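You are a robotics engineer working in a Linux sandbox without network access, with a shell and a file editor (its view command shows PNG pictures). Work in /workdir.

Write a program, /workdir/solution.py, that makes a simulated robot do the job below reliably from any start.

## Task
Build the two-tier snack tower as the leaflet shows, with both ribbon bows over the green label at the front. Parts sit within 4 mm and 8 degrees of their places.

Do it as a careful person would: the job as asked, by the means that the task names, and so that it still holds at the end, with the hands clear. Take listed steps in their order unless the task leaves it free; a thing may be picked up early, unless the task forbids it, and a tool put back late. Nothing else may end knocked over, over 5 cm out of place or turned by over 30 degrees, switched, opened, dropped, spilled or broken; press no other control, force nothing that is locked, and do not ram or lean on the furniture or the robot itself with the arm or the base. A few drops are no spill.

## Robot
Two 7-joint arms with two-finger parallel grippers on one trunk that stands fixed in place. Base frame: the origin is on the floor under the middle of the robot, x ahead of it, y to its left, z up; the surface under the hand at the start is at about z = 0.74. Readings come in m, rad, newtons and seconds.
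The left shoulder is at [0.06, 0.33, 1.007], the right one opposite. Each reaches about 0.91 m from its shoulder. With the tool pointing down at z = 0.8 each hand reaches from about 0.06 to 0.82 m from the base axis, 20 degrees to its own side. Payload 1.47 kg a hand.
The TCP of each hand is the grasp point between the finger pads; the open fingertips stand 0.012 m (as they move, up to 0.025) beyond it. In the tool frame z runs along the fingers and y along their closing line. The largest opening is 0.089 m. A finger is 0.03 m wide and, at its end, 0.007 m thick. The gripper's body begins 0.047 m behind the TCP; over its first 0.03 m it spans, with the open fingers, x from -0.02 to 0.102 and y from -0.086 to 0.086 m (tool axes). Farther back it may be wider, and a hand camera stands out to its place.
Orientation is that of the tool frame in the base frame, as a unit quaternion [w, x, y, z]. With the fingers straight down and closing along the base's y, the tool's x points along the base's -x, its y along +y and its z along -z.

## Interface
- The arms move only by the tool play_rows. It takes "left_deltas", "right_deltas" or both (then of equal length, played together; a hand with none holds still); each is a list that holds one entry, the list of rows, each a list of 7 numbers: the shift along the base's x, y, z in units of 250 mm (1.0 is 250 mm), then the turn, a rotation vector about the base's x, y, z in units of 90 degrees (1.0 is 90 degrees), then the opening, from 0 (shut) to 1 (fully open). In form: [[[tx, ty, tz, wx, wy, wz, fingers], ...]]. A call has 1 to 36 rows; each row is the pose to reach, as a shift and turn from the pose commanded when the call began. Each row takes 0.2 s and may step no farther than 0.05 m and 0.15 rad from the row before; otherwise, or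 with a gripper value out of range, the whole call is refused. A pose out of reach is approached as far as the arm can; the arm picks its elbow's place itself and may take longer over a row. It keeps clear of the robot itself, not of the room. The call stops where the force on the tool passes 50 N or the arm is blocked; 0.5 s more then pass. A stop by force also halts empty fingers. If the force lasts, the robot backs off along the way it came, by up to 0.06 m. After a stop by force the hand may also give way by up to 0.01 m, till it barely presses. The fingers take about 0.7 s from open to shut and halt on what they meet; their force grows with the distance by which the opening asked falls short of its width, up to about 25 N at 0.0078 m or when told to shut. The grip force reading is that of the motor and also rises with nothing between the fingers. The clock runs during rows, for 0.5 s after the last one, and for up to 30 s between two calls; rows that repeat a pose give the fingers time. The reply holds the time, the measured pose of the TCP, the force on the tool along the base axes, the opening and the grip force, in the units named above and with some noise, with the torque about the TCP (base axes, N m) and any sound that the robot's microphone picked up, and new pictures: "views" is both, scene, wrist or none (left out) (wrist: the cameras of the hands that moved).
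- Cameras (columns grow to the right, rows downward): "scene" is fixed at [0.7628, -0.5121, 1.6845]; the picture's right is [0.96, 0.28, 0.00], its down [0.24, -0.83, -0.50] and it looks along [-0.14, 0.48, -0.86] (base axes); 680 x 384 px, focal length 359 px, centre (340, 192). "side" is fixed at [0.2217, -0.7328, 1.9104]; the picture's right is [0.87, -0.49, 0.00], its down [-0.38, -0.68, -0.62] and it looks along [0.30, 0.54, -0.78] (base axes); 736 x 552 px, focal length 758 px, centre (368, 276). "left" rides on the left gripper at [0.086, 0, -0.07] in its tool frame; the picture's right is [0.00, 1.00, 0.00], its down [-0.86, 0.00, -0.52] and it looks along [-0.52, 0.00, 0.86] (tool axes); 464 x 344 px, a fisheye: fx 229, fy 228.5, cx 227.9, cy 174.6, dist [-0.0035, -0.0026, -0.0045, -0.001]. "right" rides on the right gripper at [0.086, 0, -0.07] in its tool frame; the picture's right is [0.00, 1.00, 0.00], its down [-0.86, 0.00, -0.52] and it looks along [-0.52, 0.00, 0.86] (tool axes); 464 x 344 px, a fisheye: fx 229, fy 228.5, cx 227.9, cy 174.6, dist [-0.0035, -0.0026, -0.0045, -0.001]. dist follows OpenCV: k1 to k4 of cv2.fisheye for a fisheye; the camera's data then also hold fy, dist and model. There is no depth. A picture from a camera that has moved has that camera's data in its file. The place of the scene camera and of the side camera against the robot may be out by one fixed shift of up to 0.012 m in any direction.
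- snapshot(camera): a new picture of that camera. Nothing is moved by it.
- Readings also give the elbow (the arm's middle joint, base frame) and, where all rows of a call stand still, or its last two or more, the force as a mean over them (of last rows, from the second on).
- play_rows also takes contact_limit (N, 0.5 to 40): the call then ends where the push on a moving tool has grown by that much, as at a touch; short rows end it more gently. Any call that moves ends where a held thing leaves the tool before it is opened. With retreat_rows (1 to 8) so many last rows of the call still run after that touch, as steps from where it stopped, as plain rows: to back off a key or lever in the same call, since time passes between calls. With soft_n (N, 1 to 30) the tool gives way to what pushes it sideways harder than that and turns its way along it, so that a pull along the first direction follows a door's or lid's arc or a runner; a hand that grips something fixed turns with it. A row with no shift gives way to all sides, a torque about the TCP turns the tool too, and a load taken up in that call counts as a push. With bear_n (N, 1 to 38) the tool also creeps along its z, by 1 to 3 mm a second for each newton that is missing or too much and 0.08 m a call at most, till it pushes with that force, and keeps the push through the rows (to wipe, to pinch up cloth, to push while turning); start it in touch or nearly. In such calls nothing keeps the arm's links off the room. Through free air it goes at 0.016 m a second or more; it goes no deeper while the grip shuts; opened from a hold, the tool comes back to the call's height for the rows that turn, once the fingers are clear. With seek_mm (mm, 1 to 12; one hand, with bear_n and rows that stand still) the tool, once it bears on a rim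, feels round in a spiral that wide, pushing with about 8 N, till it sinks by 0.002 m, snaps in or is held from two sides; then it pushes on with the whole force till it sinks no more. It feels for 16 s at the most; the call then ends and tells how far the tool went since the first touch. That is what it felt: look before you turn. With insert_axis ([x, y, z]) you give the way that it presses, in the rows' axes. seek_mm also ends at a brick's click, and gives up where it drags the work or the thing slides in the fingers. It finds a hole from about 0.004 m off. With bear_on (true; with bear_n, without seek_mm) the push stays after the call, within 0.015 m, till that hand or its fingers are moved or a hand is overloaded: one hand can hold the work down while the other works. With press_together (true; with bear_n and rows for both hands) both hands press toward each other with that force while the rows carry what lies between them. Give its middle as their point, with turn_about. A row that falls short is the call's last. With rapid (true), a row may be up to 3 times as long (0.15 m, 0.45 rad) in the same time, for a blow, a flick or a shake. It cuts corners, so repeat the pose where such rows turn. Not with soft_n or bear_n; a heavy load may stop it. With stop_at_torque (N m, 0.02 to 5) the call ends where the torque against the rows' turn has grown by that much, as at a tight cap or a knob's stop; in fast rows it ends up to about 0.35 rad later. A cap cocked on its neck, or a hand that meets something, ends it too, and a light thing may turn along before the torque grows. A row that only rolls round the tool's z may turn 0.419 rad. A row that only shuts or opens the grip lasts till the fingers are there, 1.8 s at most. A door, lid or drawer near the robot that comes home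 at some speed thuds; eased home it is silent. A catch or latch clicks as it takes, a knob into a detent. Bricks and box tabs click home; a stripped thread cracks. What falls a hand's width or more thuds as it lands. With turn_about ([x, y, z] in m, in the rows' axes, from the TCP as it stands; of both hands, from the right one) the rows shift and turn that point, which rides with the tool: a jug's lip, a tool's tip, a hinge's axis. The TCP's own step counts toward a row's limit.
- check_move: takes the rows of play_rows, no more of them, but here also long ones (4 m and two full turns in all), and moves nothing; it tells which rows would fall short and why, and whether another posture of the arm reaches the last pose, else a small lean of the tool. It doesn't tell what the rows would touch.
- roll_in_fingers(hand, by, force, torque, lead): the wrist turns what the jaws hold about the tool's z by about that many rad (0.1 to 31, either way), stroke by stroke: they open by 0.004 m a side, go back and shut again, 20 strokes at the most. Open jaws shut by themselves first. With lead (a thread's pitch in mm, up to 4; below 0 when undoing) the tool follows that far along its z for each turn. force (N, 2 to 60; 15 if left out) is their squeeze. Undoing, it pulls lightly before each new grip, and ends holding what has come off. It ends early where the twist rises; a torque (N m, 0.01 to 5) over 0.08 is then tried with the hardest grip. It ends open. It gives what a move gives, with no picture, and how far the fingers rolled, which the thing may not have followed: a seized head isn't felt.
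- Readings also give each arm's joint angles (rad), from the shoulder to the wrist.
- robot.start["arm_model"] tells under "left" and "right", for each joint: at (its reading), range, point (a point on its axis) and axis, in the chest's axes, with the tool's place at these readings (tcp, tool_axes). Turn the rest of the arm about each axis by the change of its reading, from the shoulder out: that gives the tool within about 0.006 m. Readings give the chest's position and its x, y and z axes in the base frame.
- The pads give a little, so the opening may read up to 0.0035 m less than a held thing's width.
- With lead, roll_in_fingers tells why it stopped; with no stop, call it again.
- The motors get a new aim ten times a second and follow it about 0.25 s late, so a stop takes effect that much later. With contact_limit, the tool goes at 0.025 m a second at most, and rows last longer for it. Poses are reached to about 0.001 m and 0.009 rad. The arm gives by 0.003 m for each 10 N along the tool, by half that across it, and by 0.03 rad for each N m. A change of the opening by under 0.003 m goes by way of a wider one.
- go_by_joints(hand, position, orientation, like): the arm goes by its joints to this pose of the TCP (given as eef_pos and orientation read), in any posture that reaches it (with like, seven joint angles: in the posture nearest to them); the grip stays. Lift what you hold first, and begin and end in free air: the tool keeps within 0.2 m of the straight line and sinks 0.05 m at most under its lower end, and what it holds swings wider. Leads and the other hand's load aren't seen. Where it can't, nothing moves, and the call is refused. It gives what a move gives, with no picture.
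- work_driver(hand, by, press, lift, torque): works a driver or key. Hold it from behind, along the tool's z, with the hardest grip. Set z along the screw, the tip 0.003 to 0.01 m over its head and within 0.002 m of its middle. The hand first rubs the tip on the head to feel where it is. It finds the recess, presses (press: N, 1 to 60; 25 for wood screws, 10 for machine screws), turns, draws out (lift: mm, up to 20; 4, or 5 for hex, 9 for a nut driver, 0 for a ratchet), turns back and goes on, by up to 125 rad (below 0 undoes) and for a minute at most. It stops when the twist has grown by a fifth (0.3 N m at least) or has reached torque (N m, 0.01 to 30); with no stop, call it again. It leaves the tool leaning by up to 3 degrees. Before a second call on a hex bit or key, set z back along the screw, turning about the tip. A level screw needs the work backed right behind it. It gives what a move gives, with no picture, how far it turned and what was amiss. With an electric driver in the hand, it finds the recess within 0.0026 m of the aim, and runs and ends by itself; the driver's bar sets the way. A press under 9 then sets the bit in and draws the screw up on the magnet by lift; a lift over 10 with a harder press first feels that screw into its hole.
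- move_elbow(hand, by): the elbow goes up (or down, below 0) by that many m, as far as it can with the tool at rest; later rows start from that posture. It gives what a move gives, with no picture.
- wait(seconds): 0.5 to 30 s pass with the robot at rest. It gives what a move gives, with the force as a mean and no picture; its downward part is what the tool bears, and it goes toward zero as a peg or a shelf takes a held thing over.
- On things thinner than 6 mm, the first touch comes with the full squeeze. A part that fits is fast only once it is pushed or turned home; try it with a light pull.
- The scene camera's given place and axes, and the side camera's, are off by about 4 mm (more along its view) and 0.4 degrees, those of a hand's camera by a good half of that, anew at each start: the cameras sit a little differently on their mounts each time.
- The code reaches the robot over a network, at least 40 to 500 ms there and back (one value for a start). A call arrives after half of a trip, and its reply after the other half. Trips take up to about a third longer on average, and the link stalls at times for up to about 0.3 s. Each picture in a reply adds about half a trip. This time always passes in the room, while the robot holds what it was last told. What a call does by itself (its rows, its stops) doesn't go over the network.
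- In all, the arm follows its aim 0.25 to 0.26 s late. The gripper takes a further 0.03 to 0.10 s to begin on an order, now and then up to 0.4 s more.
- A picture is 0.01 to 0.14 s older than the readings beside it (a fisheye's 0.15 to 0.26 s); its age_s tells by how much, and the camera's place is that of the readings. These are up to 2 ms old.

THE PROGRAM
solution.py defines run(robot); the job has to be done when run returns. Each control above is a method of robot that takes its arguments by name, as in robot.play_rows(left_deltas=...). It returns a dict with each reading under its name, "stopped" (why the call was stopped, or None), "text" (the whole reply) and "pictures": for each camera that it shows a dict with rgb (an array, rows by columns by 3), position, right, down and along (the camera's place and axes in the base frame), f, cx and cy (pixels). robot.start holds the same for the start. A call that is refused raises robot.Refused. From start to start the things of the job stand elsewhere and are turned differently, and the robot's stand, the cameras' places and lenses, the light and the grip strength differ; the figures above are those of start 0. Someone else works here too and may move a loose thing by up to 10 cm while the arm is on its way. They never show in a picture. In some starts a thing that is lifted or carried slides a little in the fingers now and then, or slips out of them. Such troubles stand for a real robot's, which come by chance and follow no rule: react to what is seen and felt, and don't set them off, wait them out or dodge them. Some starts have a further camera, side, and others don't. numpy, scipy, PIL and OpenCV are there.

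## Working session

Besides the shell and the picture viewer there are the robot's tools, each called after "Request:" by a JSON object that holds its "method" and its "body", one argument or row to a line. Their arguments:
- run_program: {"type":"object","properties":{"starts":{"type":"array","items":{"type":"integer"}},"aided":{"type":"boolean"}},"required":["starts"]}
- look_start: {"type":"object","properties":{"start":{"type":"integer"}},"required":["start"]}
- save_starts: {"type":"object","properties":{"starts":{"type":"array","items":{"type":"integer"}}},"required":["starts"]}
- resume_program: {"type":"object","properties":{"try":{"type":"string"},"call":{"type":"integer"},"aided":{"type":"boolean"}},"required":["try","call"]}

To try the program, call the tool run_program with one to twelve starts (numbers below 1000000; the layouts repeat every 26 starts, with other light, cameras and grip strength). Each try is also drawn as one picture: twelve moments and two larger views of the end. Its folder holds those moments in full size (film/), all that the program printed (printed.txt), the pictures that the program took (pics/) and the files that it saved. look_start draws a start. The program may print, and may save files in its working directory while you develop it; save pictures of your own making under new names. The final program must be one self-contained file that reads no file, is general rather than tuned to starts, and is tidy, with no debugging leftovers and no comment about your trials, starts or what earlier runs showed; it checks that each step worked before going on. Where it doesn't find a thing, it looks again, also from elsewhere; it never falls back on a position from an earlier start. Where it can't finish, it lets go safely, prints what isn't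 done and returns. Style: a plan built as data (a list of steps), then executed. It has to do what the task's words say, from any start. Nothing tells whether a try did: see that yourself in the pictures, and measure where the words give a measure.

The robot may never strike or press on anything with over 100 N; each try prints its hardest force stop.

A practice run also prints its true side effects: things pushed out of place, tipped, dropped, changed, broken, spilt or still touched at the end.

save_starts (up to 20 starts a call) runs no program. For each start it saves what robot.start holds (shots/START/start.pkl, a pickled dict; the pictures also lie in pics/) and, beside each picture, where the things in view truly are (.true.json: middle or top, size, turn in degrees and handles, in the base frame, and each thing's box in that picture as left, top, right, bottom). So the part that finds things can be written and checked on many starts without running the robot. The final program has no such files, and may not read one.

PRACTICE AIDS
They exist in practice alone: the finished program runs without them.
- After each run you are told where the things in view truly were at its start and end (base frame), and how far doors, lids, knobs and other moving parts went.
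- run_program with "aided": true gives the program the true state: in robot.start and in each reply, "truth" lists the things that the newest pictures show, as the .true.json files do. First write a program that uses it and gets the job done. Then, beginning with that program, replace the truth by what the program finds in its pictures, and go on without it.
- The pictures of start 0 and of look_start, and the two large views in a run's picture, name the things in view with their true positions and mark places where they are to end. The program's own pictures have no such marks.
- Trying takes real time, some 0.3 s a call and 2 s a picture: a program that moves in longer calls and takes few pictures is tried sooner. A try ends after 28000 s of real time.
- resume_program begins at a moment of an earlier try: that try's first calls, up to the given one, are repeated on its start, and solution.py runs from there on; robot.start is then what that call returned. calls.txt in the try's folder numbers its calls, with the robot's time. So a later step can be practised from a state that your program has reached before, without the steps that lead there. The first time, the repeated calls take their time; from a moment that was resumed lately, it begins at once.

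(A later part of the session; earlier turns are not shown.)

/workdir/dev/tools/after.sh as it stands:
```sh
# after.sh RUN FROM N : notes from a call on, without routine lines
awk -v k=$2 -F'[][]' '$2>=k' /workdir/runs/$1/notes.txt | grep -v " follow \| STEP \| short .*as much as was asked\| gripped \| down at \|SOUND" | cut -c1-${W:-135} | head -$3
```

Request:
{"method": "run_program", "body": {
  "starts": [104,105,106,107,108,109,110,111,112,113,114,115]
}}

```text
start 104: the program ran to its end; ended at 827 s after 412 calls; force stops 0; side effects: none; picture: runs/023_start104/film.png
truly, at the start (base frame, m): tower base middle [0.564, 0.008, 0.765], turned -90.0 degrees; pandan wafer pack middle [0.772, 0.279, 0.795], turned -174.0 degrees; chocolate wafer pack middle [0.459, 0.226, 0.795], turned -43.0 degrees; pandan wafer pack middle [0.539, 0.165, 0.795], turned -174.0 degrees; chocolate wafer pack middle [0.729, 0.337, 0.795], turned -131.0 degrees; pandan wafer pack middle [0.75, -0.05, 0.795], turned -63.0 degrees; chocolate wafer pack middle [0.601, 0.326, 0.795], turned 176.0 degrees; pandan wafer pack middle [0.488, 0.314, 0.795], turned 128.0 degrees; chocolate wafer pack middle [0.844, 0.249, 0.786], turned 34.0 degrees; toffee bar middle [0.571, 0.268, 0.784], turned 11.0 degrees; toffee bar middle [0.41, 0.42, 0.775], turned -76.0 degrees; toffee bar middle [0.334, 0.076, 0.775], turned 148.0 degrees; toffee bar middle [0.665, 0.161, 0.784], turned 156.0 degrees; card column middle [0.504, -0.159, 0.796], turned 47.0 degrees; upper tier middle [0.69, -0.2, 0.799], turned -90.0 degrees; large ribbon hoop middle [0.581, -0.34, 0.762], turned -90.0 degrees
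truly, at the end (base frame, m): tower base middle [0.564, 0.008, 0.765], turned -90.0 degrees; pandan wafer pack middle [0.565, 0.074, 0.809], turned 180.0 degrees; chocolate wafer pack middle [0.516, -0.039, 0.809], turned -45.0 degrees; pandan wafer pack middle [0.63, 0.009, 0.809], turned 90.0 degrees; chocolate wafer pack middle [0.61, 0.054, 0.809], turned -45.0 degrees; pandan wafer pack middle [0.498, 0.009, 0.809], turned -90.0 degrees; chocolate wafer pack middle [0.61, -0.039, 0.809], turned 45.0 degrees; pandan wafer pack middle [0.563, -0.058, 0.809], turned 0.0 degrees; chocolate wafer pack middle [0.517, 0.056, 0.809], turned -135.0 degrees; toffee bar middle [0.565, -0.028, 0.9], turned 1.0 degrees; toffee bar middle [0.529, 0.007, 0.9], turned -89.0 degrees; toffee bar middle [0.564, 0.044, 0.9], turned -179.0 degrees; toffee bar middle [0.601, 0.008, 0.9], turned 91.0 degrees; card column middle [0.564, 0.009, 0.81], turned 0.0 degrees; upper tier middle [0.565, 0.008, 0.897], turned 1.0 degrees; large ribbon hoop middle [0.554, 0.008, 0.794], turned -90.0 degrees
The tower is built.

start 105: the program ran to its end; ended at 823 s after 434 calls; force stops 0; side effects: none; picture: runs/023_start105/film.png
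truly, at the start (base frame, m): tower base middle [0.663, 0.056, 0.765], turned 178.0 degrees; pandan wafer pack middle [0.8, 0.368, 0.786], turned 56.0 degrees; chocolate wafer pack middle [0.681, 0.351, 0.795], turned 39.0 degrees; pandan wafer pack middle [0.483, 0.515, 0.786], turned -61.0 degrees; chocolate wafer pack middle [0.576, 0.414, 0.795], turned -31.0 degrees; pandan wafer pack middle [0.457, 0.411, 0.795], turned 116.0 degrees; chocolate wafer pack middle [0.617, 0.2, 0.795], turned 15.0 degrees; pandan wafer pack middle [0.739, 0.359, 0.795], turned 27.0 degrees; chocolate wafer pack middle [0.72, 0.501, 0.786], turned -38.0 degrees; toffee bar middle [0.467, 0.359, 0.784], turned -130.0 degrees; toffee bar middle [0.505, 0.42, 0.784], turned -55.0 degrees; toffee bar middle [0.503, 0.117, 0.784], turned 22.0 degrees; toffee bar middle [0.478, 0.048, 0.784], turned -58.0 degrees; card column middle [0.498, -0.122, 0.796], turned 28.0 degrees; upper tier middle [0.69, -0.15, 0.799], turned -90.0 degrees; large ribbon hoop middle [0.58, -0.29, 0.762], turned -90.0 degrees
truly, at the end (base frame, m): tower base middle [0.616, 0.035, 0.765], turned -89.0 degrees; pandan wafer pack middle [0.55, 0.033, 0.809], turned -88.0 degrees; chocolate wafer pack middle [0.661, 0.083, 0.809], turned 136.0 degrees; pandan wafer pack middle [0.618, -0.031, 0.809], turned -179.0 degrees; chocolate wafer pack middle [0.569, -0.013, 0.809], turned -44.0 degrees; pandan wafer pack middle [0.614, 0.101, 0.809], turned -179.0 degrees; chocolate wafer pack middle [0.664, -0.01, 0.809], turned -133.0 degrees; pandan wafer pack middle [0.681, 0.037, 0.809], turned -89.0 degrees; chocolate wafer pack middle [0.569, 0.08, 0.809], turned 46.0 degrees; toffee bar middle [0.618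, -0.001, 0.9], turned -179.0 degrees; toffee bar middle [0.653, 0.036, 0.9], turned 91.0 degrees; toffee bar middle [0.616, 0.071, 0.9], turned 2.0 degrees; toffee bar middle [0.581, 0.035, 0.9], turned -89.0 degrees; card column middle [0.617, 0.035, 0.81], turned -89.0 degrees; upper tier middle [0.617, 0.035, 0.897], turned -89.0 degrees; large ribbon hoop middle [0.607, 0.036, 0.794], turned -89.0 degrees
Trouble, put a brown pack at the back left of the base: the brown pack slipped out of the fingers.
The tower is built.

start 106: the program ran to its end; ended at 761 s after 415 calls; force stops 0; side effects: none; picture: runs/023_start106/film.png
truly, at the start (base frame, m): tower base middle [0.595, -0.16, 0.765], turned -90.0 degrees; pandan wafer pack middle [0.77, 0.096, 0.795], turned 133.0 degrees; chocolate wafer pack middle [0.597, 0.111, 0.795], turned -95.0 degrees; pandan wafer pack middle [0.569, 0.012, 0.795], turned 64.0 degrees; chocolate wafer pack middle [0.746, 0.198, 0.795], turned -50.0 degrees; pandan wafer pack middle [0.691, 0.322, 0.786], turned 18.0 degrees; chocolate wafer pack middle [0.63, 0.316, 0.786], turned -108.0 degrees; pandan wafer pack middle [0.388, -0.01, 0.759], turned -11.0 degrees; chocolate wafer pack middle [0.634, 0.217, 0.795], turned 110.0 degrees; toffee bar middle [0.491, 0.217, 0.784], turned -98.0 degrees; toffee bar middle [0.76, 0.316, 0.775], turned 53.0 degrees; toffee bar middle [0.748, -0.139, 0.784], turned -23.0 degrees; toffee bar middle [0.773, 0.151, 0.784], turned 4.0 degrees; card column middle [0.469, -0.335, 0.796], turned 88.0 degrees; upper tier middle [0.69, -0.35, 0.799], turned -90.0 degrees; large ribbon hoop middle [0.581, -0.49, 0.762], turned -90.0 degrees
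truly, at the end (base frame, m): tower base middle [0.595, -0.16, 0.765], turned -90.0 degrees; pandan wafer pack middle [0.596, -0.226, 0.809], turned 0.0 degrees; chocolate wafer pack middle [0.643, -0.206, 0.809], turned -135.0 degrees; pandan wafer pack middle [0.661, -0.16, 0.809], turned -90.0 degrees; chocolate wafer pack middle [0.549, -0.207, 0.809], turned -45.0 degrees; pandan wafer pack middle [0.595, -0.094, 0.809], turned 180.0 degrees; chocolate wafer pack middle [0.548, -0.114, 0.809], turned -135.0 degrees; pandan wafer pack middle [0.529, -0.159, 0.809], turned -90.0 degrees; chocolate wafer pack middle [0.642, -0.113, 0.809], turned -45.0 degrees; toffee bar middle [0.632, -0.16, 0.9], turned -90.0 degrees; toffee bar middle [0.597, -0.124, 0.9], turned -1.0 degrees; toffee bar middle [0.597, -0.196, 0.9], turned 177.0 degrees; toffee bar middle [0.56, -0.16, 0.9], turned 90.0 degrees; upper tier middle [0.596, -0.16, 0.897], turned -90.0 degrees; large ribbon hoop middle [0.587, -0.16, 0.794], turned -89.0 degrees; small ribbon hoop middle [0.587, -0.159, 0.892], turned -89.0 degrees
The tower is built.

start 107: the program ran to its end; ended at 1509 s after 875 calls; force stops 0; side effects: pressed on wallx+ with the arm or base; picture: runs/023_start107/film.png
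truly, at the start (base frame, m): tower base middle [0.591, -0.05, 0.765], turned -90.0 degrees; pandan wafer pack middle [0.852, 0.185, 0.759], turned -94.0 degrees; chocolate wafer pack middle [0.836, 0.262, 0.759], turned 161.0 degrees; pandan wafer pack middle [0.643, 0.204, 0.795], turned 47.0 degrees; chocolate wafer pack middle [0.779, 0.449, 0.759], turned 170.0 degrees; pandan wafer pack middle [0.748, -0.05, 0.795], turned -112.0 degrees; chocolate wafer pack middle [0.383, 0.24, 0.759], turned -92.0 degrees; pandan wafer pack middle [0.611, 0.283, 0.795], turned 82.0 degrees; chocolate wafer pack middle [0.693, 0.206, 0.795], turned 73.0 degrees; toffee bar middle [0.51, 0.105, 0.784], turned 175.0 degrees; toffee bar middle [0.592, 0.192, 0.784], turned 27.0 degrees; toffee bar middle [0.531, 0.264, 0.784], turned -162.0 degrees; toffee bar middle [0.455, 0.009, 0.784], turned 56.0 degrees; card column middle [0.491, -0.23, 0.796], turned -5.0 degrees; upper tier middle [0.687, -0.239, 0.799], turned -90.0 degrees; large ribbon hoop middle [0.577, -0.38, 0.762], turned -90.0 degrees
truly, at the end (base frame, m): tower base middle [0.591, -0.05, 0.765], turned -90.0 degrees; pandan wafer pack middle [0.525, -0.049, 0.809], turned -90.0 degrees; chocolate wafer pack middle [0.637, -0.002, 0.809], turned 135.0 degrees; pandan wafer pack middle [0.591, 0.016, 0.809], turned 180.0 degrees; chocolate wafer pack middle [0.546, -0.096, 0.809], turned 135.0 degrees; pandan wafer pack middle [0.592, -0.116, 0.809], turned 0.0 degrees; chocolate wafer pack middle [0.545, -0.003, 0.809], turned -135.0 degrees; pandan wafer pack middle [0.657, -0.049, 0.809], turned -90.0 degrees; chocolate wafer pack middle [0.638, -0.096, 0.809], turned 45.0 degrees; toffee bar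 middle [0.627, -0.048, 0.9], turned 91.0 degrees; toffee bar middle [0.592, -0.013, 0.9], turned -179.0 degrees; toffee bar middle [0.593, -0.085, 0.9], turned -179.0 degrees; toffee bar middle [0.556, -0.05, 0.9], turned 91.0 degrees; card column middle [0.591, -0.05, 0.81], turned 0.0 degrees; upper tier middle [0.592, -0.05, 0.897], turned 1.0 degrees; large ribbon hoop middle [0.582, -0.05, 0.794], turned -91.0 degrees
Trouble, put a brown pack at the back left of the base: the brown pack cannot be gripped as planned.
Trouble, put a brown pack at the back left of the base: the brown pack slipped out of the fingers.
Trouble, put a brown pack at the back left of the base: the brown pack cannot be gripped as planned.
Trouble, put a brown pack at the back left of the base: the brown pack is not where it was.
Trouble, put a brown pack at the back left of the base: the brown pack slipped out of the fingers.
The tower is built.

start 108: the program ran to its end; ended at 1081 s after 638 calls; force stops 0; side effects: none; picture: runs/023_start108/film.png
truly, at the start (base frame, m): tower base middle [0.595, 0.04, 0.765], turned -90.0 degrees; pandan wafer pack middle [0.382, 0.317, 0.751], turned -91.0 degrees; chocolate wafer pack middle [0.689, 0.593, 0.759], turned -180.0 degrees; pandan wafer pack middle [0.688, 0.509, 0.77], turned 179.0 degrees; chocolate wafer pack middle [0.909, 0.338, 0.786], turned 112.0 degrees; pandan wafer pack middle [0.853, 0.319, 0.786], turned -148.0 degrees; chocolate wafer pack middle [0.647, 0.193, 0.795], turned -179.0 degrees; pandan wafer pack middle [0.594, 0.541, 0.786], turned 6.0 degrees; chocolate wafer pack middle [0.509, 0.212, 0.795], turned 137.0 degrees; toffee bar middle [0.617, 0.476, 0.775], turned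 180.0 degrees; toffee bar middle [0.503, 0.422, 0.784], turned -179.0 degrees; toffee bar middle [0.518, 0.506, 0.748], turned 5.0 degrees; toffee bar middle [0.835, 0.363, 0.748], turned -86.0 degrees; card column middle [0.468, -0.139, 0.796], turned -12.0 degrees; upper tier middle [0.69, -0.15, 0.799], turned -90.0 degrees; large ribbon hoop middle [0.581, -0.29, 0.762], turned -90.0 degrees
truly, at the end (base frame, m): tower base middle [0.59, 0.04, 0.765], turned -89.0 degrees; pandan wafer pack middle [0.524, 0.038, 0.809], turned -89.0 degrees; chocolate wafer pack middle [0.543, 0.086, 0.809], turned 46.0 degrees; pandan wafer pack middle [0.59, 0.106, 0.809], turned -179.0 degrees; chocolate wafer pack middle [0.545, -0.008, 0.809], turned 136.0 degrees; pandan wafer pack middle [0.593, -0.026, 0.809], turned -179.0 degrees; chocolate wafer pack middle [0.638, -0.005, 0.809], turned -134.0 degrees; pandan wafer pack middle [0.656, 0.042, 0.809], turned -89.0 degrees; chocolate wafer pack middle [0.637, 0.087, 0.809], turned 136.0 degrees; toffee bar middle [0.593, 0.004, 0.9], turned 1.0 degrees; toffee bar middle [0.627, 0.041, 0.9], turned -89.0 degrees; toffee bar middle [0.591, 0.077, 0.9], turned 1.0 degrees; toffee bar middle [0.556, 0.039, 0.9], turned 91.0 degrees; card column middle [0.591, 0.04, 0.81], turned 91.0 degrees; upper tier middle [0.592, 0.04, 0.897], turned -179.0 degrees; large ribbon hoop middle [0.581, 0.041, 0.794], turned -90.0 degrees
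Trouble, put a toffee bar at the front of the upper tier: the toffee bar is not where it was.
Trouble, put a toffee bar at the front of the upper tier: the fingers met something at the toffee bar.
Trouble, put a toffee bar at the front of the upper tier: the fingers met something at the toffee bar.
The tower is built.

start 109: the program ran to its end; ended at 425 s after 332 calls; force stops 0; side effects: none; picture: runs/023_start109/film.png
truly, at the start (base frame, m): tower base middle [0.475, 0.078, 0.765], turned 66.0 degrees; pandan wafer pack middle [0.836, 0.323, 0.751], turned -86.0 degrees; chocolate wafer pack middle [0.566, 0.539, 0.786], turned 89.0 degrees; pandan wafer pack middle [0.645, 0.407, 0.795], turned -50.0 degrees; chocolate wafer pack middle [0.617, 0.53, 0.786], turned -80.0 degrees; pandan wafer pack middle [0.647, 0.343, 0.795], turned 76.0 degrees; chocolate wafer pack middle [0.487, 0.277, 0.795], turned -96.0 degrees; pandan wafer pack middle [0.595, 0.396, 0.795], turned 107.0 degrees; chocolate wafer pack middle [0.799, 0.399, 0.786], turned 60.0 degrees; toffee bar middle [0.67, 0.188, 0.784], turned -34.0 degrees; toffee bar middle [0.667, 0.539, 0.775], turned -106.0 degrees; toffee bar middle [0.754, 0.117, 0.784], turned 119.0 degrees; toffee bar middle [0.493, 0.34, 0.784], turned -98.0 degrees; card column middle [0.468, -0.135, 0.796], turned 135.0 degrees; upper tier middle [0.69, -0.15, 0.799], turned -90.0 degrees; large ribbon hoop middle [0.581, -0.29, 0.762], turned -90.0 degrees
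truly, at the end (base frame, m): tower base middle [0.518, 0.078, 0.765], turned -90.0 degrees; pandan wafer pack middle [0.326, -0.036, 0.786], turned -50.0 degrees; chocolate wafer pack middle [0.566, 0.539, 0.786], turned 89.0 degrees; pandan wafer pack middle [0.519, 0.144, 0.809], turned 180.0 degrees; chocolate wafer pack middle [0.617, 0.53, 0.786], turned -80.0 degrees; pandan wafer pack middle [0.584, 0.077, 0.809], turned -90.0 degrees; chocolate wafer pack middle [0.487, 0.277, 0.795], turned -96.0 degrees; pandan wafer pack middle [0.518, 0.013, 0.809], turned 180.0 degrees; chocolate wafer pack middle [0.799, 0.399, 0.786], turned 60.0 degrees; toffee bar middle [0.67, 0.188, 0.784], turned -34.0 degrees; toffee bar middle [0.667, 0.539, 0.775], turned -106.0 degrees; toffee bar middle [0.754, 0.117, 0.784], turned 119.0 degrees; toffee bar middle [0.493, 0.34, 0.784], turned -98.0 degrees; card column middle [0.518, 0.079, 0.81], turned -90.0 degrees; upper tier middle [0.69, -0.15, 0.799], turned -90.0 degrees; large ribbon hoop middle [0.581, -0.29, 0.762], turned -90.0 degrees
Trouble, put a green pack at the front of the base: the left arm found no free way.
Trouble, put a green pack at the front of the base: the left arm found no free way.
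Trouble, put a green pack at the front of the base: the left arm found no free way.
Trouble, put a green pack at the front of the base: the left arm found no free way.
Trouble, put a green pack at the front of the base: the left arm found no free way.
Trouble, put a green pack at the front of the base: the left arm found no free way.
Trouble, put a green pack at the front of the base: the left arm found no free way.
Trouble, put a green pack at the front of the base: the left arm found no free way.
Trouble, put a green pack at the front of the base: the left arm found no free way.
Trouble, put a green pack at the front of the base: the left arm found no free way.
Trouble, put a green pack at the front of the base: the left arm found no free way.
Trouble, put a green pack at the front of the base: the left arm found no free way.
Not done: put a green pack at the front of the base.
Not done: put a brown pack at the back right of the base.
Not done: put a brown pack at the back left of the base.
Not done: put a brown pack at the front right of the base.
Not done: put a brown pack at the front left of the base.
Not done: lower the large hoop round the packs.
Not done: set the upper tier on the column.
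Not done: put a toffee bar at the back of the upper tier.
Not done: put a toffee bar at the right of the upper tier.
Not done: put a toffee bar at the left of the upper tier.
Not done: put a toffee bar at the front of the upper tier.
Not done: lower the small hoop round the bars.
Not done: put the crescent in the post.
Not done: check the whole tower.

start 110: the program ran to its end; ended at 1053 s after 484 calls; force stops 0; side effects: none; picture: runs/023_start110/film.png
truly, at the start (base frame, m): tower base middle [0.595, -0.06, 0.765], turned -90.0 degrees; pandan wafer pack middle [0.621, 0.284, 0.795], turned 163.0 degrees; chocolate wafer pack middle [0.615, 0.4, 0.786], turned 19.0 degrees; pandan wafer pack middle [0.562, 0.191, 0.795], turned 35.0 degrees; chocolate wafer pack middle [0.699, 0.2, 0.795], turned 151.0 degrees; pandan wafer pack middle [0.508, 0.442, 0.786], turned -40.0 degrees; chocolate wafer pack middle [0.463, 0.134, 0.795], turned -164.0 degrees; pandan wafer pack middle [0.881, 0.183, 0.786], turned -138.0 degrees; chocolate wafer pack middle [0.799, 0.342, 0.786], turned 4.0 degrees; toffee bar middle [0.737, 0.062, 0.784], turned -56.0 degrees; toffee bar middle [0.5, 0.348, 0.784], turned -98.0 degrees; toffee bar middle [0.728, 0.417, 0.748], turned 173.0 degrees; toffee bar middle [0.677, 0.139, 0.784], turned -157.0 degrees; card column middle [0.562, -0.209, 0.796], turned -40.0 degrees; upper tier middle [0.69, -0.25, 0.799], turned -90.0 degrees; large ribbon hoop middle [0.58, -0.39, 0.762], turned -90.0 degrees
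truly, at the end (base frame, m): tower base middle [0.586, -0.058, 0.765], turned -90.0 degrees; pandan wafer pack middle [0.587, 0.008, 0.809], turned 179.0 degrees; chocolate wafer pack middle [0.633, -0.011, 0.809], turned -46.0 degrees; pandan wafer pack middle [0.586, -0.124, 0.809], turned 0.0 degrees; chocolate wafer pack middle [0.539, -0.105, 0.809], turned 135.0 degrees; pandan wafer pack middle [0.651, -0.058, 0.809], turned 90.0 degrees; chocolate wafer pack middle [0.632, -0.104, 0.809], turned -135.0 degrees; pandan wafer pack middle [0.519, -0.058, 0.809], turned 90.0 degrees; chocolate wafer pack middle [0.54, -0.011, 0.809], turned -136.0 degrees; toffee bar middle [0.586, -0.094, 0.9], turned -2.0 degrees; toffee bar middle [0.623, -0.059, 0.9], turned 89.0 degrees; toffee bar middle [0.551, -0.057, 0.9], turned 89.0 degrees; toffee bar middle [0.587, -0.022, 0.9], turned 179.0 degrees; card column middle [0.586, -0.057, 0.81], turned -91.0 degrees; upper tier middle [0.586, -0.058, 0.897], turned 179.0 degrees; large ribbon hoop middle [0.578, -0.057, 0.794], turned -91.0 degrees
The tower is built.

start 111: the program ran to its end; ended at 786 s after 428 calls; force stops 0; side effects: none; picture: runs/023_start111/film.png
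truly, at the start (base frame, m): tower base middle [0.595, -0.01, 0.765], turned -90.0 degrees; pandan wafer pack middle [0.733, 0.098, 0.795], turned -90.0 degrees; chocolate wafer pack middle [0.584, 0.306, 0.795], turned 180.0 degrees; pandan wafer pack middle [0.75, 0.483, 0.786], turned 116.0 degrees; chocolate wafer pack middle [0.649, 0.234, 0.795], turned 131.0 degrees; pandan wafer pack middle [0.601, 0.181, 0.795], turned -12.0 degrees; chocolate wafer pack middle [0.655, 0.465, 0.786], turned -155.0 degrees; pandan wafer pack middle [0.505, 0.205, 0.795], turned 130.0 degrees; chocolate wafer pack middle [0.833, 0.355, 0.751], turned -87.0 degrees; toffee bar middle [0.505, 0.312, 0.784], turned 49.0 degrees; toffee bar middle [0.474, 0.382, 0.784], turned -156.0 degrees; toffee bar middle [0.648, 0.348, 0.784], turned -55.0 degrees; toffee bar middle [0.606, 0.248, 0.784], turned 96.0 degrees; card column middle [0.503, -0.177, 0.796], turned -168.0 degrees; upper tier middle [0.69, -0.2, 0.799], turned -90.0 degrees; large ribbon hoop middle [0.581, -0.34, 0.762], turned -90.0 degrees
truly, at the end (base frame, m): tower base middle [0.595, -0.01, 0.765], turned -90.0 degrees; pandan wafer pack middle [0.53, -0.01, 0.809], turned -90.0 degrees; chocolate wafer pack middle [0.642, -0.056, 0.809], turned 45.0 degrees; pandan wafer pack middle [0.595, 0.057, 0.809], turned 180.0 degrees; chocolate wafer pack middle [0.548, -0.057, 0.809], turned -45.0 degrees; pandan wafer pack middle [0.594, -0.075, 0.809], turned -180.0 degrees; chocolate wafer pack middle [0.642, 0.037, 0.809], turned 135.0 degrees; pandan wafer pack middle [0.662, -0.01, 0.809], turned 90.0 degrees; chocolate wafer pack middle [0.548, 0.038, 0.809], turned -135.0 degrees; toffee bar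 middle [0.596, 0.027, 0.9], turned 0.0 degrees; toffee bar middle [0.596, -0.046, 0.9], turned 0.0 degrees; toffee bar middle [0.56, -0.011, 0.9], turned 90.0 degrees; toffee bar middle [0.632, -0.011, 0.9], turned -90.0 degrees; card column middle [0.596, -0.01, 0.81], turned 180.0 degrees; upper tier middle [0.596, -0.01, 0.897], turned 90.0 degrees; large ribbon hoop middle [0.586, -0.009, 0.794], turned -89.0 degrees
The tower is built.

start 112: the program ran to its end; ended at 911 s after 500 calls; force stops 0; side effects: none; picture: runs/023_start112/film.png
truly, at the start (base frame, m): tower base middle [0.645, -0.01, 0.765], turned -90.0 degrees; pandan wafer pack middle [0.613, 0.22, 0.795], turned 23.0 degrees; chocolate wafer pack middle [0.593, 0.376, 0.795], turned -173.0 degrees; pandan wafer pack middle [0.761, 0.293, 0.795], turned 84.0 degrees; chocolate wafer pack middle [0.6, 0.157, 0.795], turned 1.0 degrees; pandan wafer pack middle [0.761, 0.135, 0.795], turned 90.0 degrees; chocolate wafer pack middle [0.44, 0.216, 0.786], turned -27.0 degrees; pandan wafer pack middle [0.892, 0.296, 0.751], turned 86.0 degrees; chocolate wafer pack middle [0.737, 0.496, 0.751], turned 0.0 degrees; toffee bar middle [0.549, 0.138, 0.784], turned -105.0 degrees; toffee bar middle [0.458, 0.088, 0.748], turned -86.0 degrees; toffee bar middle [0.784, 0.04, 0.784], turned 28.0 degrees; toffee bar middle [0.548, 0.238, 0.784], turned -116.0 degrees; card column middle [0.471, -0.106, 0.787], turned -151.0 degrees; upper tier middle [0.74, -0.2, 0.799], turned -90.0 degrees; large ribbon hoop middle [0.63, -0.34, 0.762], turned -90.0 degrees
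truly, at the end (base frame, m): tower base middle [0.645, -0.01, 0.765], turned -90.0 degrees; pandan wafer pack middle [0.646, -0.077, 0.809], turned 180.0 degrees; chocolate wafer pack middle [0.691, 0.037, 0.809], turned 135.0 degrees; pandan wafer pack middle [0.712, -0.011, 0.809], turned 90.0 degrees; chocolate wafer pack middle [0.692, -0.057, 0.809], turned 45.0 degrees; pandan wafer pack middle [0.645, 0.056, 0.809], turned 0.0 degrees; chocolate wafer pack middle [0.599, -0.057, 0.809], turned 135.0 degrees; pandan wafer pack middle [0.58, -0.01, 0.809], turned -90.0 degrees; chocolate wafer pack middle [0.599, 0.037, 0.809], turned 45.0 degrees; toffee bar middle [0.682, -0.009, 0.9], turned -91.0 degrees; toffee bar middle [0.61, -0.009, 0.9], turned -91.0 degrees; toffee bar middle [0.646, 0.026, 0.9], turned -1.0 degrees; toffee bar middle [0.646, -0.047, 0.9], turned -1.0 degrees; card column middle [0.645, -0.009, 0.81], turned 180.0 degrees; upper tier middle [0.646, -0.01, 0.897], turned -91.0 degrees; large ribbon hoop middle [0.635, -0.008, 0.794], turned -90.0 degrees
The tower is built.

start 113: the program ran to its end; ended at 816 s after 474 calls; force stops 0; side effects: none; picture: runs/023_start113/film.png
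truly, at the start (base frame, m): tower base middle [0.595, 0.04, 0.765], turned -90.0 degrees; pandan wafer pack middle [0.538, 0.26, 0.795], turned -139.0 degrees; chocolate wafer pack middle [0.877, 0.307, 0.786], turned -143.0 degrees; pandan wafer pack middle [0.702, 0.413, 0.795], turned -29.0 degrees; chocolate wafer pack middle [0.649, 0.343, 0.795], turned -107.0 degrees; pandan wafer pack middle [0.467, 0.276, 0.795], turned -96.0 degrees; chocolate wafer pack middle [0.8, 0.457, 0.786], turned 83.0 degrees; pandan wafer pack middle [0.397, -0.071, 0.751], turned 92.0 degrees; chocolate wafer pack middle [0.724, 0.278, 0.795], turned -73.0 degrees; toffee bar middle [0.646, 0.26, 0.784], turned -129.0 degrees; toffee bar middle [0.618, 0.446, 0.784], turned -10.0 degrees; toffee bar middle [0.697, 0.503, 0.775], turned 14.0 degrees; toffee bar middle [0.747, 0.194, 0.784], turned 173.0 degrees; card column middle [0.385, 0.213, 0.76], turned 75.0 degrees; upper tier middle [0.69, -0.15, 0.799], turned -90.0 degrees; large ribbon hoop middle [0.581, -0.29, 0.762], turned -90.0 degrees
truly, at the end (base frame, m): tower base middle [0.595, 0.04, 0.765], turned -90.0 degrees; pandan wafer pack middle [0.596, -0.026, 0.809], turned -180.0 degrees; chocolate wafer pack middle [0.548, 0.087, 0.809], turned -135.0 degrees; pandan wafer pack middle [0.661, 0.04, 0.809], turned -90.0 degrees; chocolate wafer pack middle [0.642, -0.007, 0.809], turned 45.0 degrees; pandan wafer pack middle [0.596, 0.107, 0.809], turned 0.0 degrees; chocolate wafer pack middle [0.548, -0.007, 0.809], turned 135.0 degrees; pandan wafer pack middle [0.529, 0.041, 0.809], turned -89.0 degrees; chocolate wafer pack middle [0.642, 0.087, 0.809], turned -45.0 degrees; toffee bar middle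 [0.559, 0.042, 0.9], turned -91.0 degrees; toffee bar middle [0.596, 0.005, 0.9], turned 179.0 degrees; toffee bar middle [0.631, 0.041, 0.9], turned -91.0 degrees; toffee bar middle [0.596, 0.077, 0.9], turned 179.0 degrees; card column middle [0.595, 0.041, 0.81], turned 90.0 degrees; upper tier middle [0.596, 0.041, 0.897], turned -91.0 degrees; large ribbon hoop middle [0.585, 0.043, 0.794], turned -91.0 degrees
The tower is built.

start 114: the program ran to its end; ended at 871 s after 467 calls; force stops 0; side effects: none; picture: runs/023_start114/film.png
truly, at the start (base frame, m): tower base middle [0.595, -0.06, 0.765], turned -90.0 degrees; pandan wafer pack middle [0.595, 0.133, 0.795], turned -123.0 degrees; chocolate wafer pack middle [0.811, 0.233, 0.786], turned 71.0 degrees; pandan wafer pack middle [0.749, 0.239, 0.795], turned 57.0 degrees; chocolate wafer pack middle [0.834, 0.345, 0.786], turned 34.0 degrees; pandan wafer pack middle [0.749, -0.083, 0.795], turned -20.0 degrees; chocolate wafer pack middle [0.531, 0.151, 0.795], turned 98.0 degrees; pandan wafer pack middle [0.383, -0.072, 0.759], turned 11.0 degrees; chocolate wafer pack middle [0.392, 0.268, 0.751], turned 83.0 degrees; toffee bar middle [0.59, 0.448, 0.775], turned -141.0 degrees; toffee bar middle [0.519, 0.239, 0.784], turned -120.0 degrees; toffee bar middle [0.516, 0.1, 0.784], turned -41.0 degrees; toffee bar middle [0.7, 0.246, 0.784], turned -122.0 degrees; card column middle [0.577, -0.263, 0.796], turned 10.0 degrees; upper tier middle [0.69, -0.25, 0.799], turned -90.0 degrees; large ribbon hoop middle [0.581, -0.39, 0.762], turned -90.0 degrees
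truly, at the end (base frame, m): tower base middle [0.595, -0.06, 0.765], turned -90.0 degrees; pandan wafer pack middle [0.662, -0.059, 0.809], turned 90.0 degrees; chocolate wafer pack middle [0.548, -0.107, 0.809], turned 135.0 degrees; pandan wafer pack middle [0.595, 0.007, 0.809], turned 0.0 degrees; chocolate wafer pack middle [0.643, -0.013, 0.809], turned -45.0 degrees; pandan wafer pack middle [0.596, -0.126, 0.809], turned -180.0 degrees; chocolate wafer pack middle [0.642, -0.106, 0.809], turned 45.0 degrees; pandan wafer pack middle [0.528, -0.06, 0.809], turned -90.0 degrees; chocolate wafer pack middle [0.549, -0.012, 0.809], turned 45.0 degrees; toffee bar middle [0.596, -0.023, 0.9], turned 0.0 degrees; toffee bar middle [0.596, -0.097, 0.9], turned 0.0 degrees; toffee bar middle [0.632, -0.06, 0.9], turned -90.0 degrees; toffee bar middle [0.559, -0.06, 0.9], turned -90.0 degrees; card column middle [0.595, -0.06, 0.81], turned 180.0 degrees; upper tier middle [0.596, -0.06, 0.897], turned 90.0 degrees; large ribbon hoop middle [0.586, -0.06, 0.794], turned -90.0 degrees
The tower is built.

start 115: the program ran to its end; ended at 1012 s after 504 calls; force stops 0; side effects: none; picture: runs/023_start115/film.png
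truly, at the start (base frame, m): tower base middle [0.643, 0.041, 0.765], turned 179.0 degrees; pandan wafer pack middle [0.547, 0.536, 0.759], turned -106.0 degrees; chocolate wafer pack middle [0.489, 0.431, 0.795], turned 123.0 degrees; pandan wafer pack middle [0.76, 0.452, 0.795], turned 0.0 degrees; chocolate wafer pack middle [0.687, 0.542, 0.786], turned -95.0 degrees; pandan wafer pack middle [0.478, 0.181, 0.795], turned 143.0 degrees; chocolate wafer pack middle [0.633, 0.276, 0.795], turned -3.0 degrees; pandan wafer pack middle [0.67, 0.199, 0.795], turned 86.0 degrees; chocolate wafer pack middle [0.901, 0.322, 0.786], turned 149.0 degrees; toffee bar middle [0.595, 0.349, 0.784], turned 79.0 degrees; toffee bar middle [0.512, 0.296, 0.784], turned -91.0 degrees; toffee bar middle [0.651, 0.326, 0.784], turned 149.0 degrees; toffee bar middle [0.724, 0.231, 0.784], turned -163.0 degrees; card column middle [0.488, -0.153, 0.796], turned -13.0 degrees; upper tier middle [0.69, -0.15, 0.799], turned -90.0 degrees; large ribbon hoop middle [0.581, -0.29, 0.762], turned -90.0 degrees
truly, at the end (base frame, m): tower base middle [0.6, 0.033, 0.765], turned -90.0 degrees; pandan wafer pack middle [0.533, 0.033, 0.809], turned -90.0 degrees; chocolate wafer pack middle [0.646, -0.015, 0.809], turned 44.0 degrees; pandan wafer pack middle [0.601, 0.099, 0.809], turned 0.0 degrees; chocolate wafer pack middle [0.553, -0.015, 0.809], turned -45.0 degrees; pandan wafer pack middle [0.665, 0.032, 0.809], turned -90.0 degrees; chocolate wafer pack middle [0.646, 0.078, 0.809], turned -45.0 degrees; pandan wafer pack middle [0.6, -0.033, 0.809], turned 0.0 degrees; chocolate wafer pack middle [0.553, 0.081, 0.809], turned -135.0 degrees; toffee bar middle [0.637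, 0.031, 0.9], turned 89.0 degrees; toffee bar middle [0.602, 0.068, 0.9], turned 179.0 degrees; toffee bar middle [0.6, -0.004, 0.9], turned 178.0 degrees; toffee bar middle [0.564, 0.032, 0.9], turned 89.0 degrees; card column middle [0.6, 0.032, 0.81], turned -91.0 degrees; upper tier middle [0.6, 0.032, 0.897], turned -1.0 degrees; large ribbon hoop middle [0.591, 0.034, 0.794], turned -90.0 degrees
The tower is built.
```

```bash
cd /workdir/dev; grep -v "STEP\|follow\|gripped" ../runs/023_start109/notes.txt | sed -n '/front of the base/,$p' | head -5 | cut -c1-200; bash tools/after.sh 023_start109 150 36 | cut -c1-200
```

```text
[175] Trouble, put a green pack at the front of the base: the left arm found no free way.
[176] short left [ 0.   0.  -0.1] None [-0.1 -0.2  0. ]
[177] refused it found no way there; nothing moved
[178] short left [ 0.    0.   -0.06] None [-0.1 -1.  -0.7]
[178] by rows False [ 1.41  0.57  0.03  1.86 -0.83  1.49 -0.58] [ 1.46  0.45 -0.01  1.86 -0.8   1.57 -0.67]
[152] track green pack [-0.16 -0.52  0.  ] 0.0764 0.852 54
[158] set down [ 0.3266 -0.034   0.74  ] [0. 0. 1.] 60
[163] measure green pack [-3.78  0.76 -0.35] 0.878 0.974 38
[168] short left [ 0.   0.  -0.1] None [-0.2  0.  -0.2]
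[169] track green pack [-1.33 -2.33  0.  ] 0.211 0.944 54
[169] fetch right green pack [ 0.3253 -0.0364  0.786 ] slant 0 0.022 0.007 2.46e-05
[170] refused it found no way there; nothing moved
[171] short left [ 0.    0.   -0.06] None [-0.1 -0.5  0.5]
[171] by rows False [ 1.41  0.57  0.03  1.86 -0.83  1.49 -0.58] [ 1.46  0.45 -0.01  1.86 -0.8   1.57 -0.67]
[172] refused it found no way there; nothing moved
[173] short left [ 0.    0.   -0.06] None [ 0.4 -0.1 -0.1]
[173] by rows False [ 1.41  0.57  0.03  1.86 -0.83  1.49 -0.58] [ 1.46  0.45 -0.01  1.86 -0.8   1.57 -0.67]
[174] refused it found no way there; nothing moved
[175] short left [ 0.    0.   -0.06] None [ 0.4 -0.3  0.5]
[175] by rows False [ 1.41  0.57  0.03  1.86 -0.83  1.49 -0.58] [ 1.46  0.45 -0.01  1.86 -0.8   1.57 -0.67]
[175] Trouble, put a green pack at the front of the base: the left arm found no free way.
[176] short left [ 0.   0.  -0.1] None [-0.1 -0.2  0. ]
[177] refused it found no way there; nothing moved
[178] short left [ 0.    0.   -0.06] None [-0.1 -1.  -0.7]
[178] by rows False [ 1.41  0.57  0.03  1.86 -0.83  1.49 -0.58] [ 1.46  0.45 -0.01  1.86 -0.8   1.57 -0.67]
[179] refused it found no way there; nothing moved
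[180] short left [ 0.    0.   -0.06] None [ 0.   0.1 -0.4]
[180] by rows False [ 1.41  0.57  0.03  1.86 -0.83  1.49 -0.58] [ 1.46  0.45 -0.01  1.86 -0.8   1.57 -0.67]
[181] refused it found no way there; nothing moved
[182] short left [ 0.    0.   -0.06] None [0.4 0.1 0.3]
[182] by rows False [ 1.41  0.57  0.03  1.86 -0.83  1.49 -0.58] [ 1.46  0.45 -0.01  1.86 -0.8   1.57 -0.67]
[182] fetch right green pack [ 0.3253 -0.0364  0.786 ] slant 0 0.022 0.007 2.46e-05
[183] refused it found no way there; nothing moved
[184] short left [ 0.    0.   -0.06] None [ 0.7  0.3 -0.3]
[184] by rows False [ 1.41  0.57  0.03  1.86 -0.83  1.49 -0.58] [ 1.46  0.45 -0.01  1.86 -0.8   1.57 -0.67]
[185] refused it found no way there; nothing moved
[186] short left [ 0.    0.   -0.06] None [ 0.  -0.3  0.8]
[186] by rows False [ 1.41  0.57  0.03  1.86 -0.83  1.49 -0.58] [ 1.46  0.45 -0.01  1.86 -0.8   1.57 -0.67]
[187] refused it found no way there; nothing moved
[188] short left [ 0.    0.   -0.06] None [ 0.1  0.2 -0.3]
[188] by rows False [ 1.41  0.57  0.03  1.86 -0.83  1.49 -0.58] [ 1.46  0.45 -0.01  1.86 -0.8   1.57 -0.67]
```

```bash
cd /workdir/dev; grep -n "short\|posture\|refused\|by rows\|Trouble\|drag\|slid\|SOUND" ../runs/023_start107/notes.txt | grep -v "force on the tool changed" | cut -d: -f2- | cut -c1-220 | head -50
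```

```text
[118] drag left green pack [0.8524 0.185  0.759 ] slant 45 [-0.02    0.0346  0.    ] 0.172
[125] slid [ 2.25 -2.15 -0.97]
[156] refused it found no way there; nothing moved
[157] short left [ 0.12 -0.08  0.11] stopped in row 11 (left hand): the arm was blocked (forearm on something outside); the com [-0.6  0.7  0.4]
[157] by rows False [ 0.72 -1.34 -0.26  3.14 -0.85  0.27  0.37] [ 0.18 -1.16  0.01  2.9  -2.77 -0.88  2.5 ]
[157] posture [ 0.72 -1.34 -0.26  3.14 -0.85  0.27  0.37] [ 0.18 -1.16  0.01  2.9  -2.77 -0.88  2.5 ]
[158] refused it found no way there; nothing moved
[159] short left [ 0.09 -0.11  0.15] stopped in row 6 (left hand): the arm was blocked (forearm on something outside); the comm [-0.1 -0.3 -0.2]
[159] by rows False [ 0.7  -1.4  -0.28  3.16 -1.3   0.04  0.82] [ 0.18 -1.16  0.01  2.9  -2.77 -0.88  2.5 ]
[159] posture [ 0.7  -1.4  -0.28  3.16 -1.3   0.04  0.82] [ 0.18 -1.16  0.01  2.9  -2.77 -0.88  2.5 ]
[160] refused it found no way there; nothing moved
[161] short left [ 0.08 -0.13  0.15] stopped in row 3 (left hand): the arm was blocked (forearm on something outside); the comm [-0.5  1.  -0.5]
[161] by rows False [ 0.44 -1.31 -0.04  3.12 -1.35 -0.26  1.04] [ 0.18 -1.16  0.01  2.9  -2.77 -0.88  2.5 ]
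[161] posture [ 0.44 -1.31 -0.04  3.12 -1.35 -0.26  1.04] [ 0.18 -1.16  0.01  2.9  -2.77 -0.88  2.5 ]
[262] Trouble, put a brown pack at the back left of the base: the brown pack cannot be gripped as planned.
[312] SOUND heard: thud
[312] Trouble, put a brown pack at the back left of the base: the brown pack slipped out of the fingers.
[313] short right [ 0.13 -0.05 -0.01] stopped (right hand): the held thing left the tool; the commanded pose is now the measured [-0.3 -0.8  0.6]
[313] posture [ 1.08  0.47 -0.06  1.66 -0.48  1.94 -0.51] [ 1.53 -0.64 -0.21  2.75 -0.84  0.89  1.55]
[326] Trouble, put a brown pack at the back left of the base: the brown pack cannot be gripped as planned.
[328] short left [ 0.0019 -0.0073 -0.0032] None [ 2.4 -7.  -3.3]
[338] Trouble, put a brown pack at the back left of the base: the brown pack is not where it was.
[395] posture [ 0.59 -0.85 -0.01  2.66  1.38 -0.97 -1.94] [-0.53 -1.17  0.07  2.84 -0.87 -0.18  0.27]
[396] refused it found no way there; nothing moved
[397] short left [0.03 0.08 0.04] stopped in row 19 (left hand): the arm was blocked (forearm on something outside); the com [ 0.   0.2 -0.5]
[397] by rows False [ 0.87 -1.2  -0.02  2.77  0.19 -1.13 -1.11] [-0.02 -1.27 -0.01  2.8  -0.57 -1.18  0.15]
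[397] posture [ 0.87 -1.2  -0.02  2.77  0.19 -1.13 -1.11] [-0.02 -1.27 -0.01  2.8  -0.57 -1.18  0.15]
[399] refused it found no way there; nothing moved
[400] short left [-0.12 -0.14  0.33] stopped in row 1 (left hand): the arm was blocked (forearm on something outside); the comm [-0.3 -0.8  0.6]
[400] by rows False [ 0.65 -1.48 -0.08  2.91 -1.18 -0.8   0.29] [-0.63 -1.68 -0.    2.94 -2.52 -1.4   2.25]
[400] posture [ 0.65 -1.48 -0.08  2.91 -1.18 -0.8   0.29] [-0.63 -1.68 -0.    2.94 -2.52 -1.4   2.25]
[415] SOUND heard: thud
[415] short right [-0.0069  0.0072  0.0024] stopped (right hand): the held thing left the tool; the commanded pose is now the measured [ 1.   0.1 -0.1]
[415] Trouble, put a brown pack at the back left of the base: the brown pack slipped out of the fingers.
[516] refused it found no way there; nothing moved
[517] short right [0.0081 0.0147 0.006 ] None [ 0.8 -0.6  0.9]
[517] by rows False [ 0.27 -1.3  -0.03  2.77 -2.94 -1.04  2.78] [-0.03 -1.31 -0.05  2.79 -2.84 -1.15  2.5 ]
[518] refused it found no way there; nothing moved
[519] short right [0.0064 0.0114 0.0052] None [-0.4 -0.1 -0.8]
[519] by rows False [ 0.29 -1.3  -0.03  2.77 -2.96 -1.05  2.82] [-0.03 -1.31 -0.05  2.79 -2.84 -1.15  2.5 ]
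[520] refused it found no way there; nothing moved
[521] short right [0.0059 0.009  0.0043] None [-0.4 -0.4  0.3]
[521] by rows False [ 0.32 -1.3  -0.04  2.77 -2.99 -1.05  2.85] [-0.03 -1.31 -0.05  2.79 -2.84 -1.15  2.5 ]
[522] refused it found no way there; nothing moved
[523] short right [-0.0105 -0.0009  0.0079] None [ 0.6 -1.2  0.5]
[523] by rows False [ 0.32 -1.3  -0.04  2.77 -2.99 -1.05  2.85] [ 0.02 -1.43 -0.12  2.88 -2.82 -1.03  2.5 ]
[524] refused it found no way there; nothing moved
[525] short right [-0.0105 -0.0009  0.0079] None [ 0.5 -0.5 -0.7]
[525] by rows False [ 0.32 -1.3  -0.04  2.77 -2.99 -1.05  2.85] [ 0.02 -1.43 -0.12  2.88 -2.82 -1.03  2.5 ]
[526] refused it found no way there; nothing moved
```

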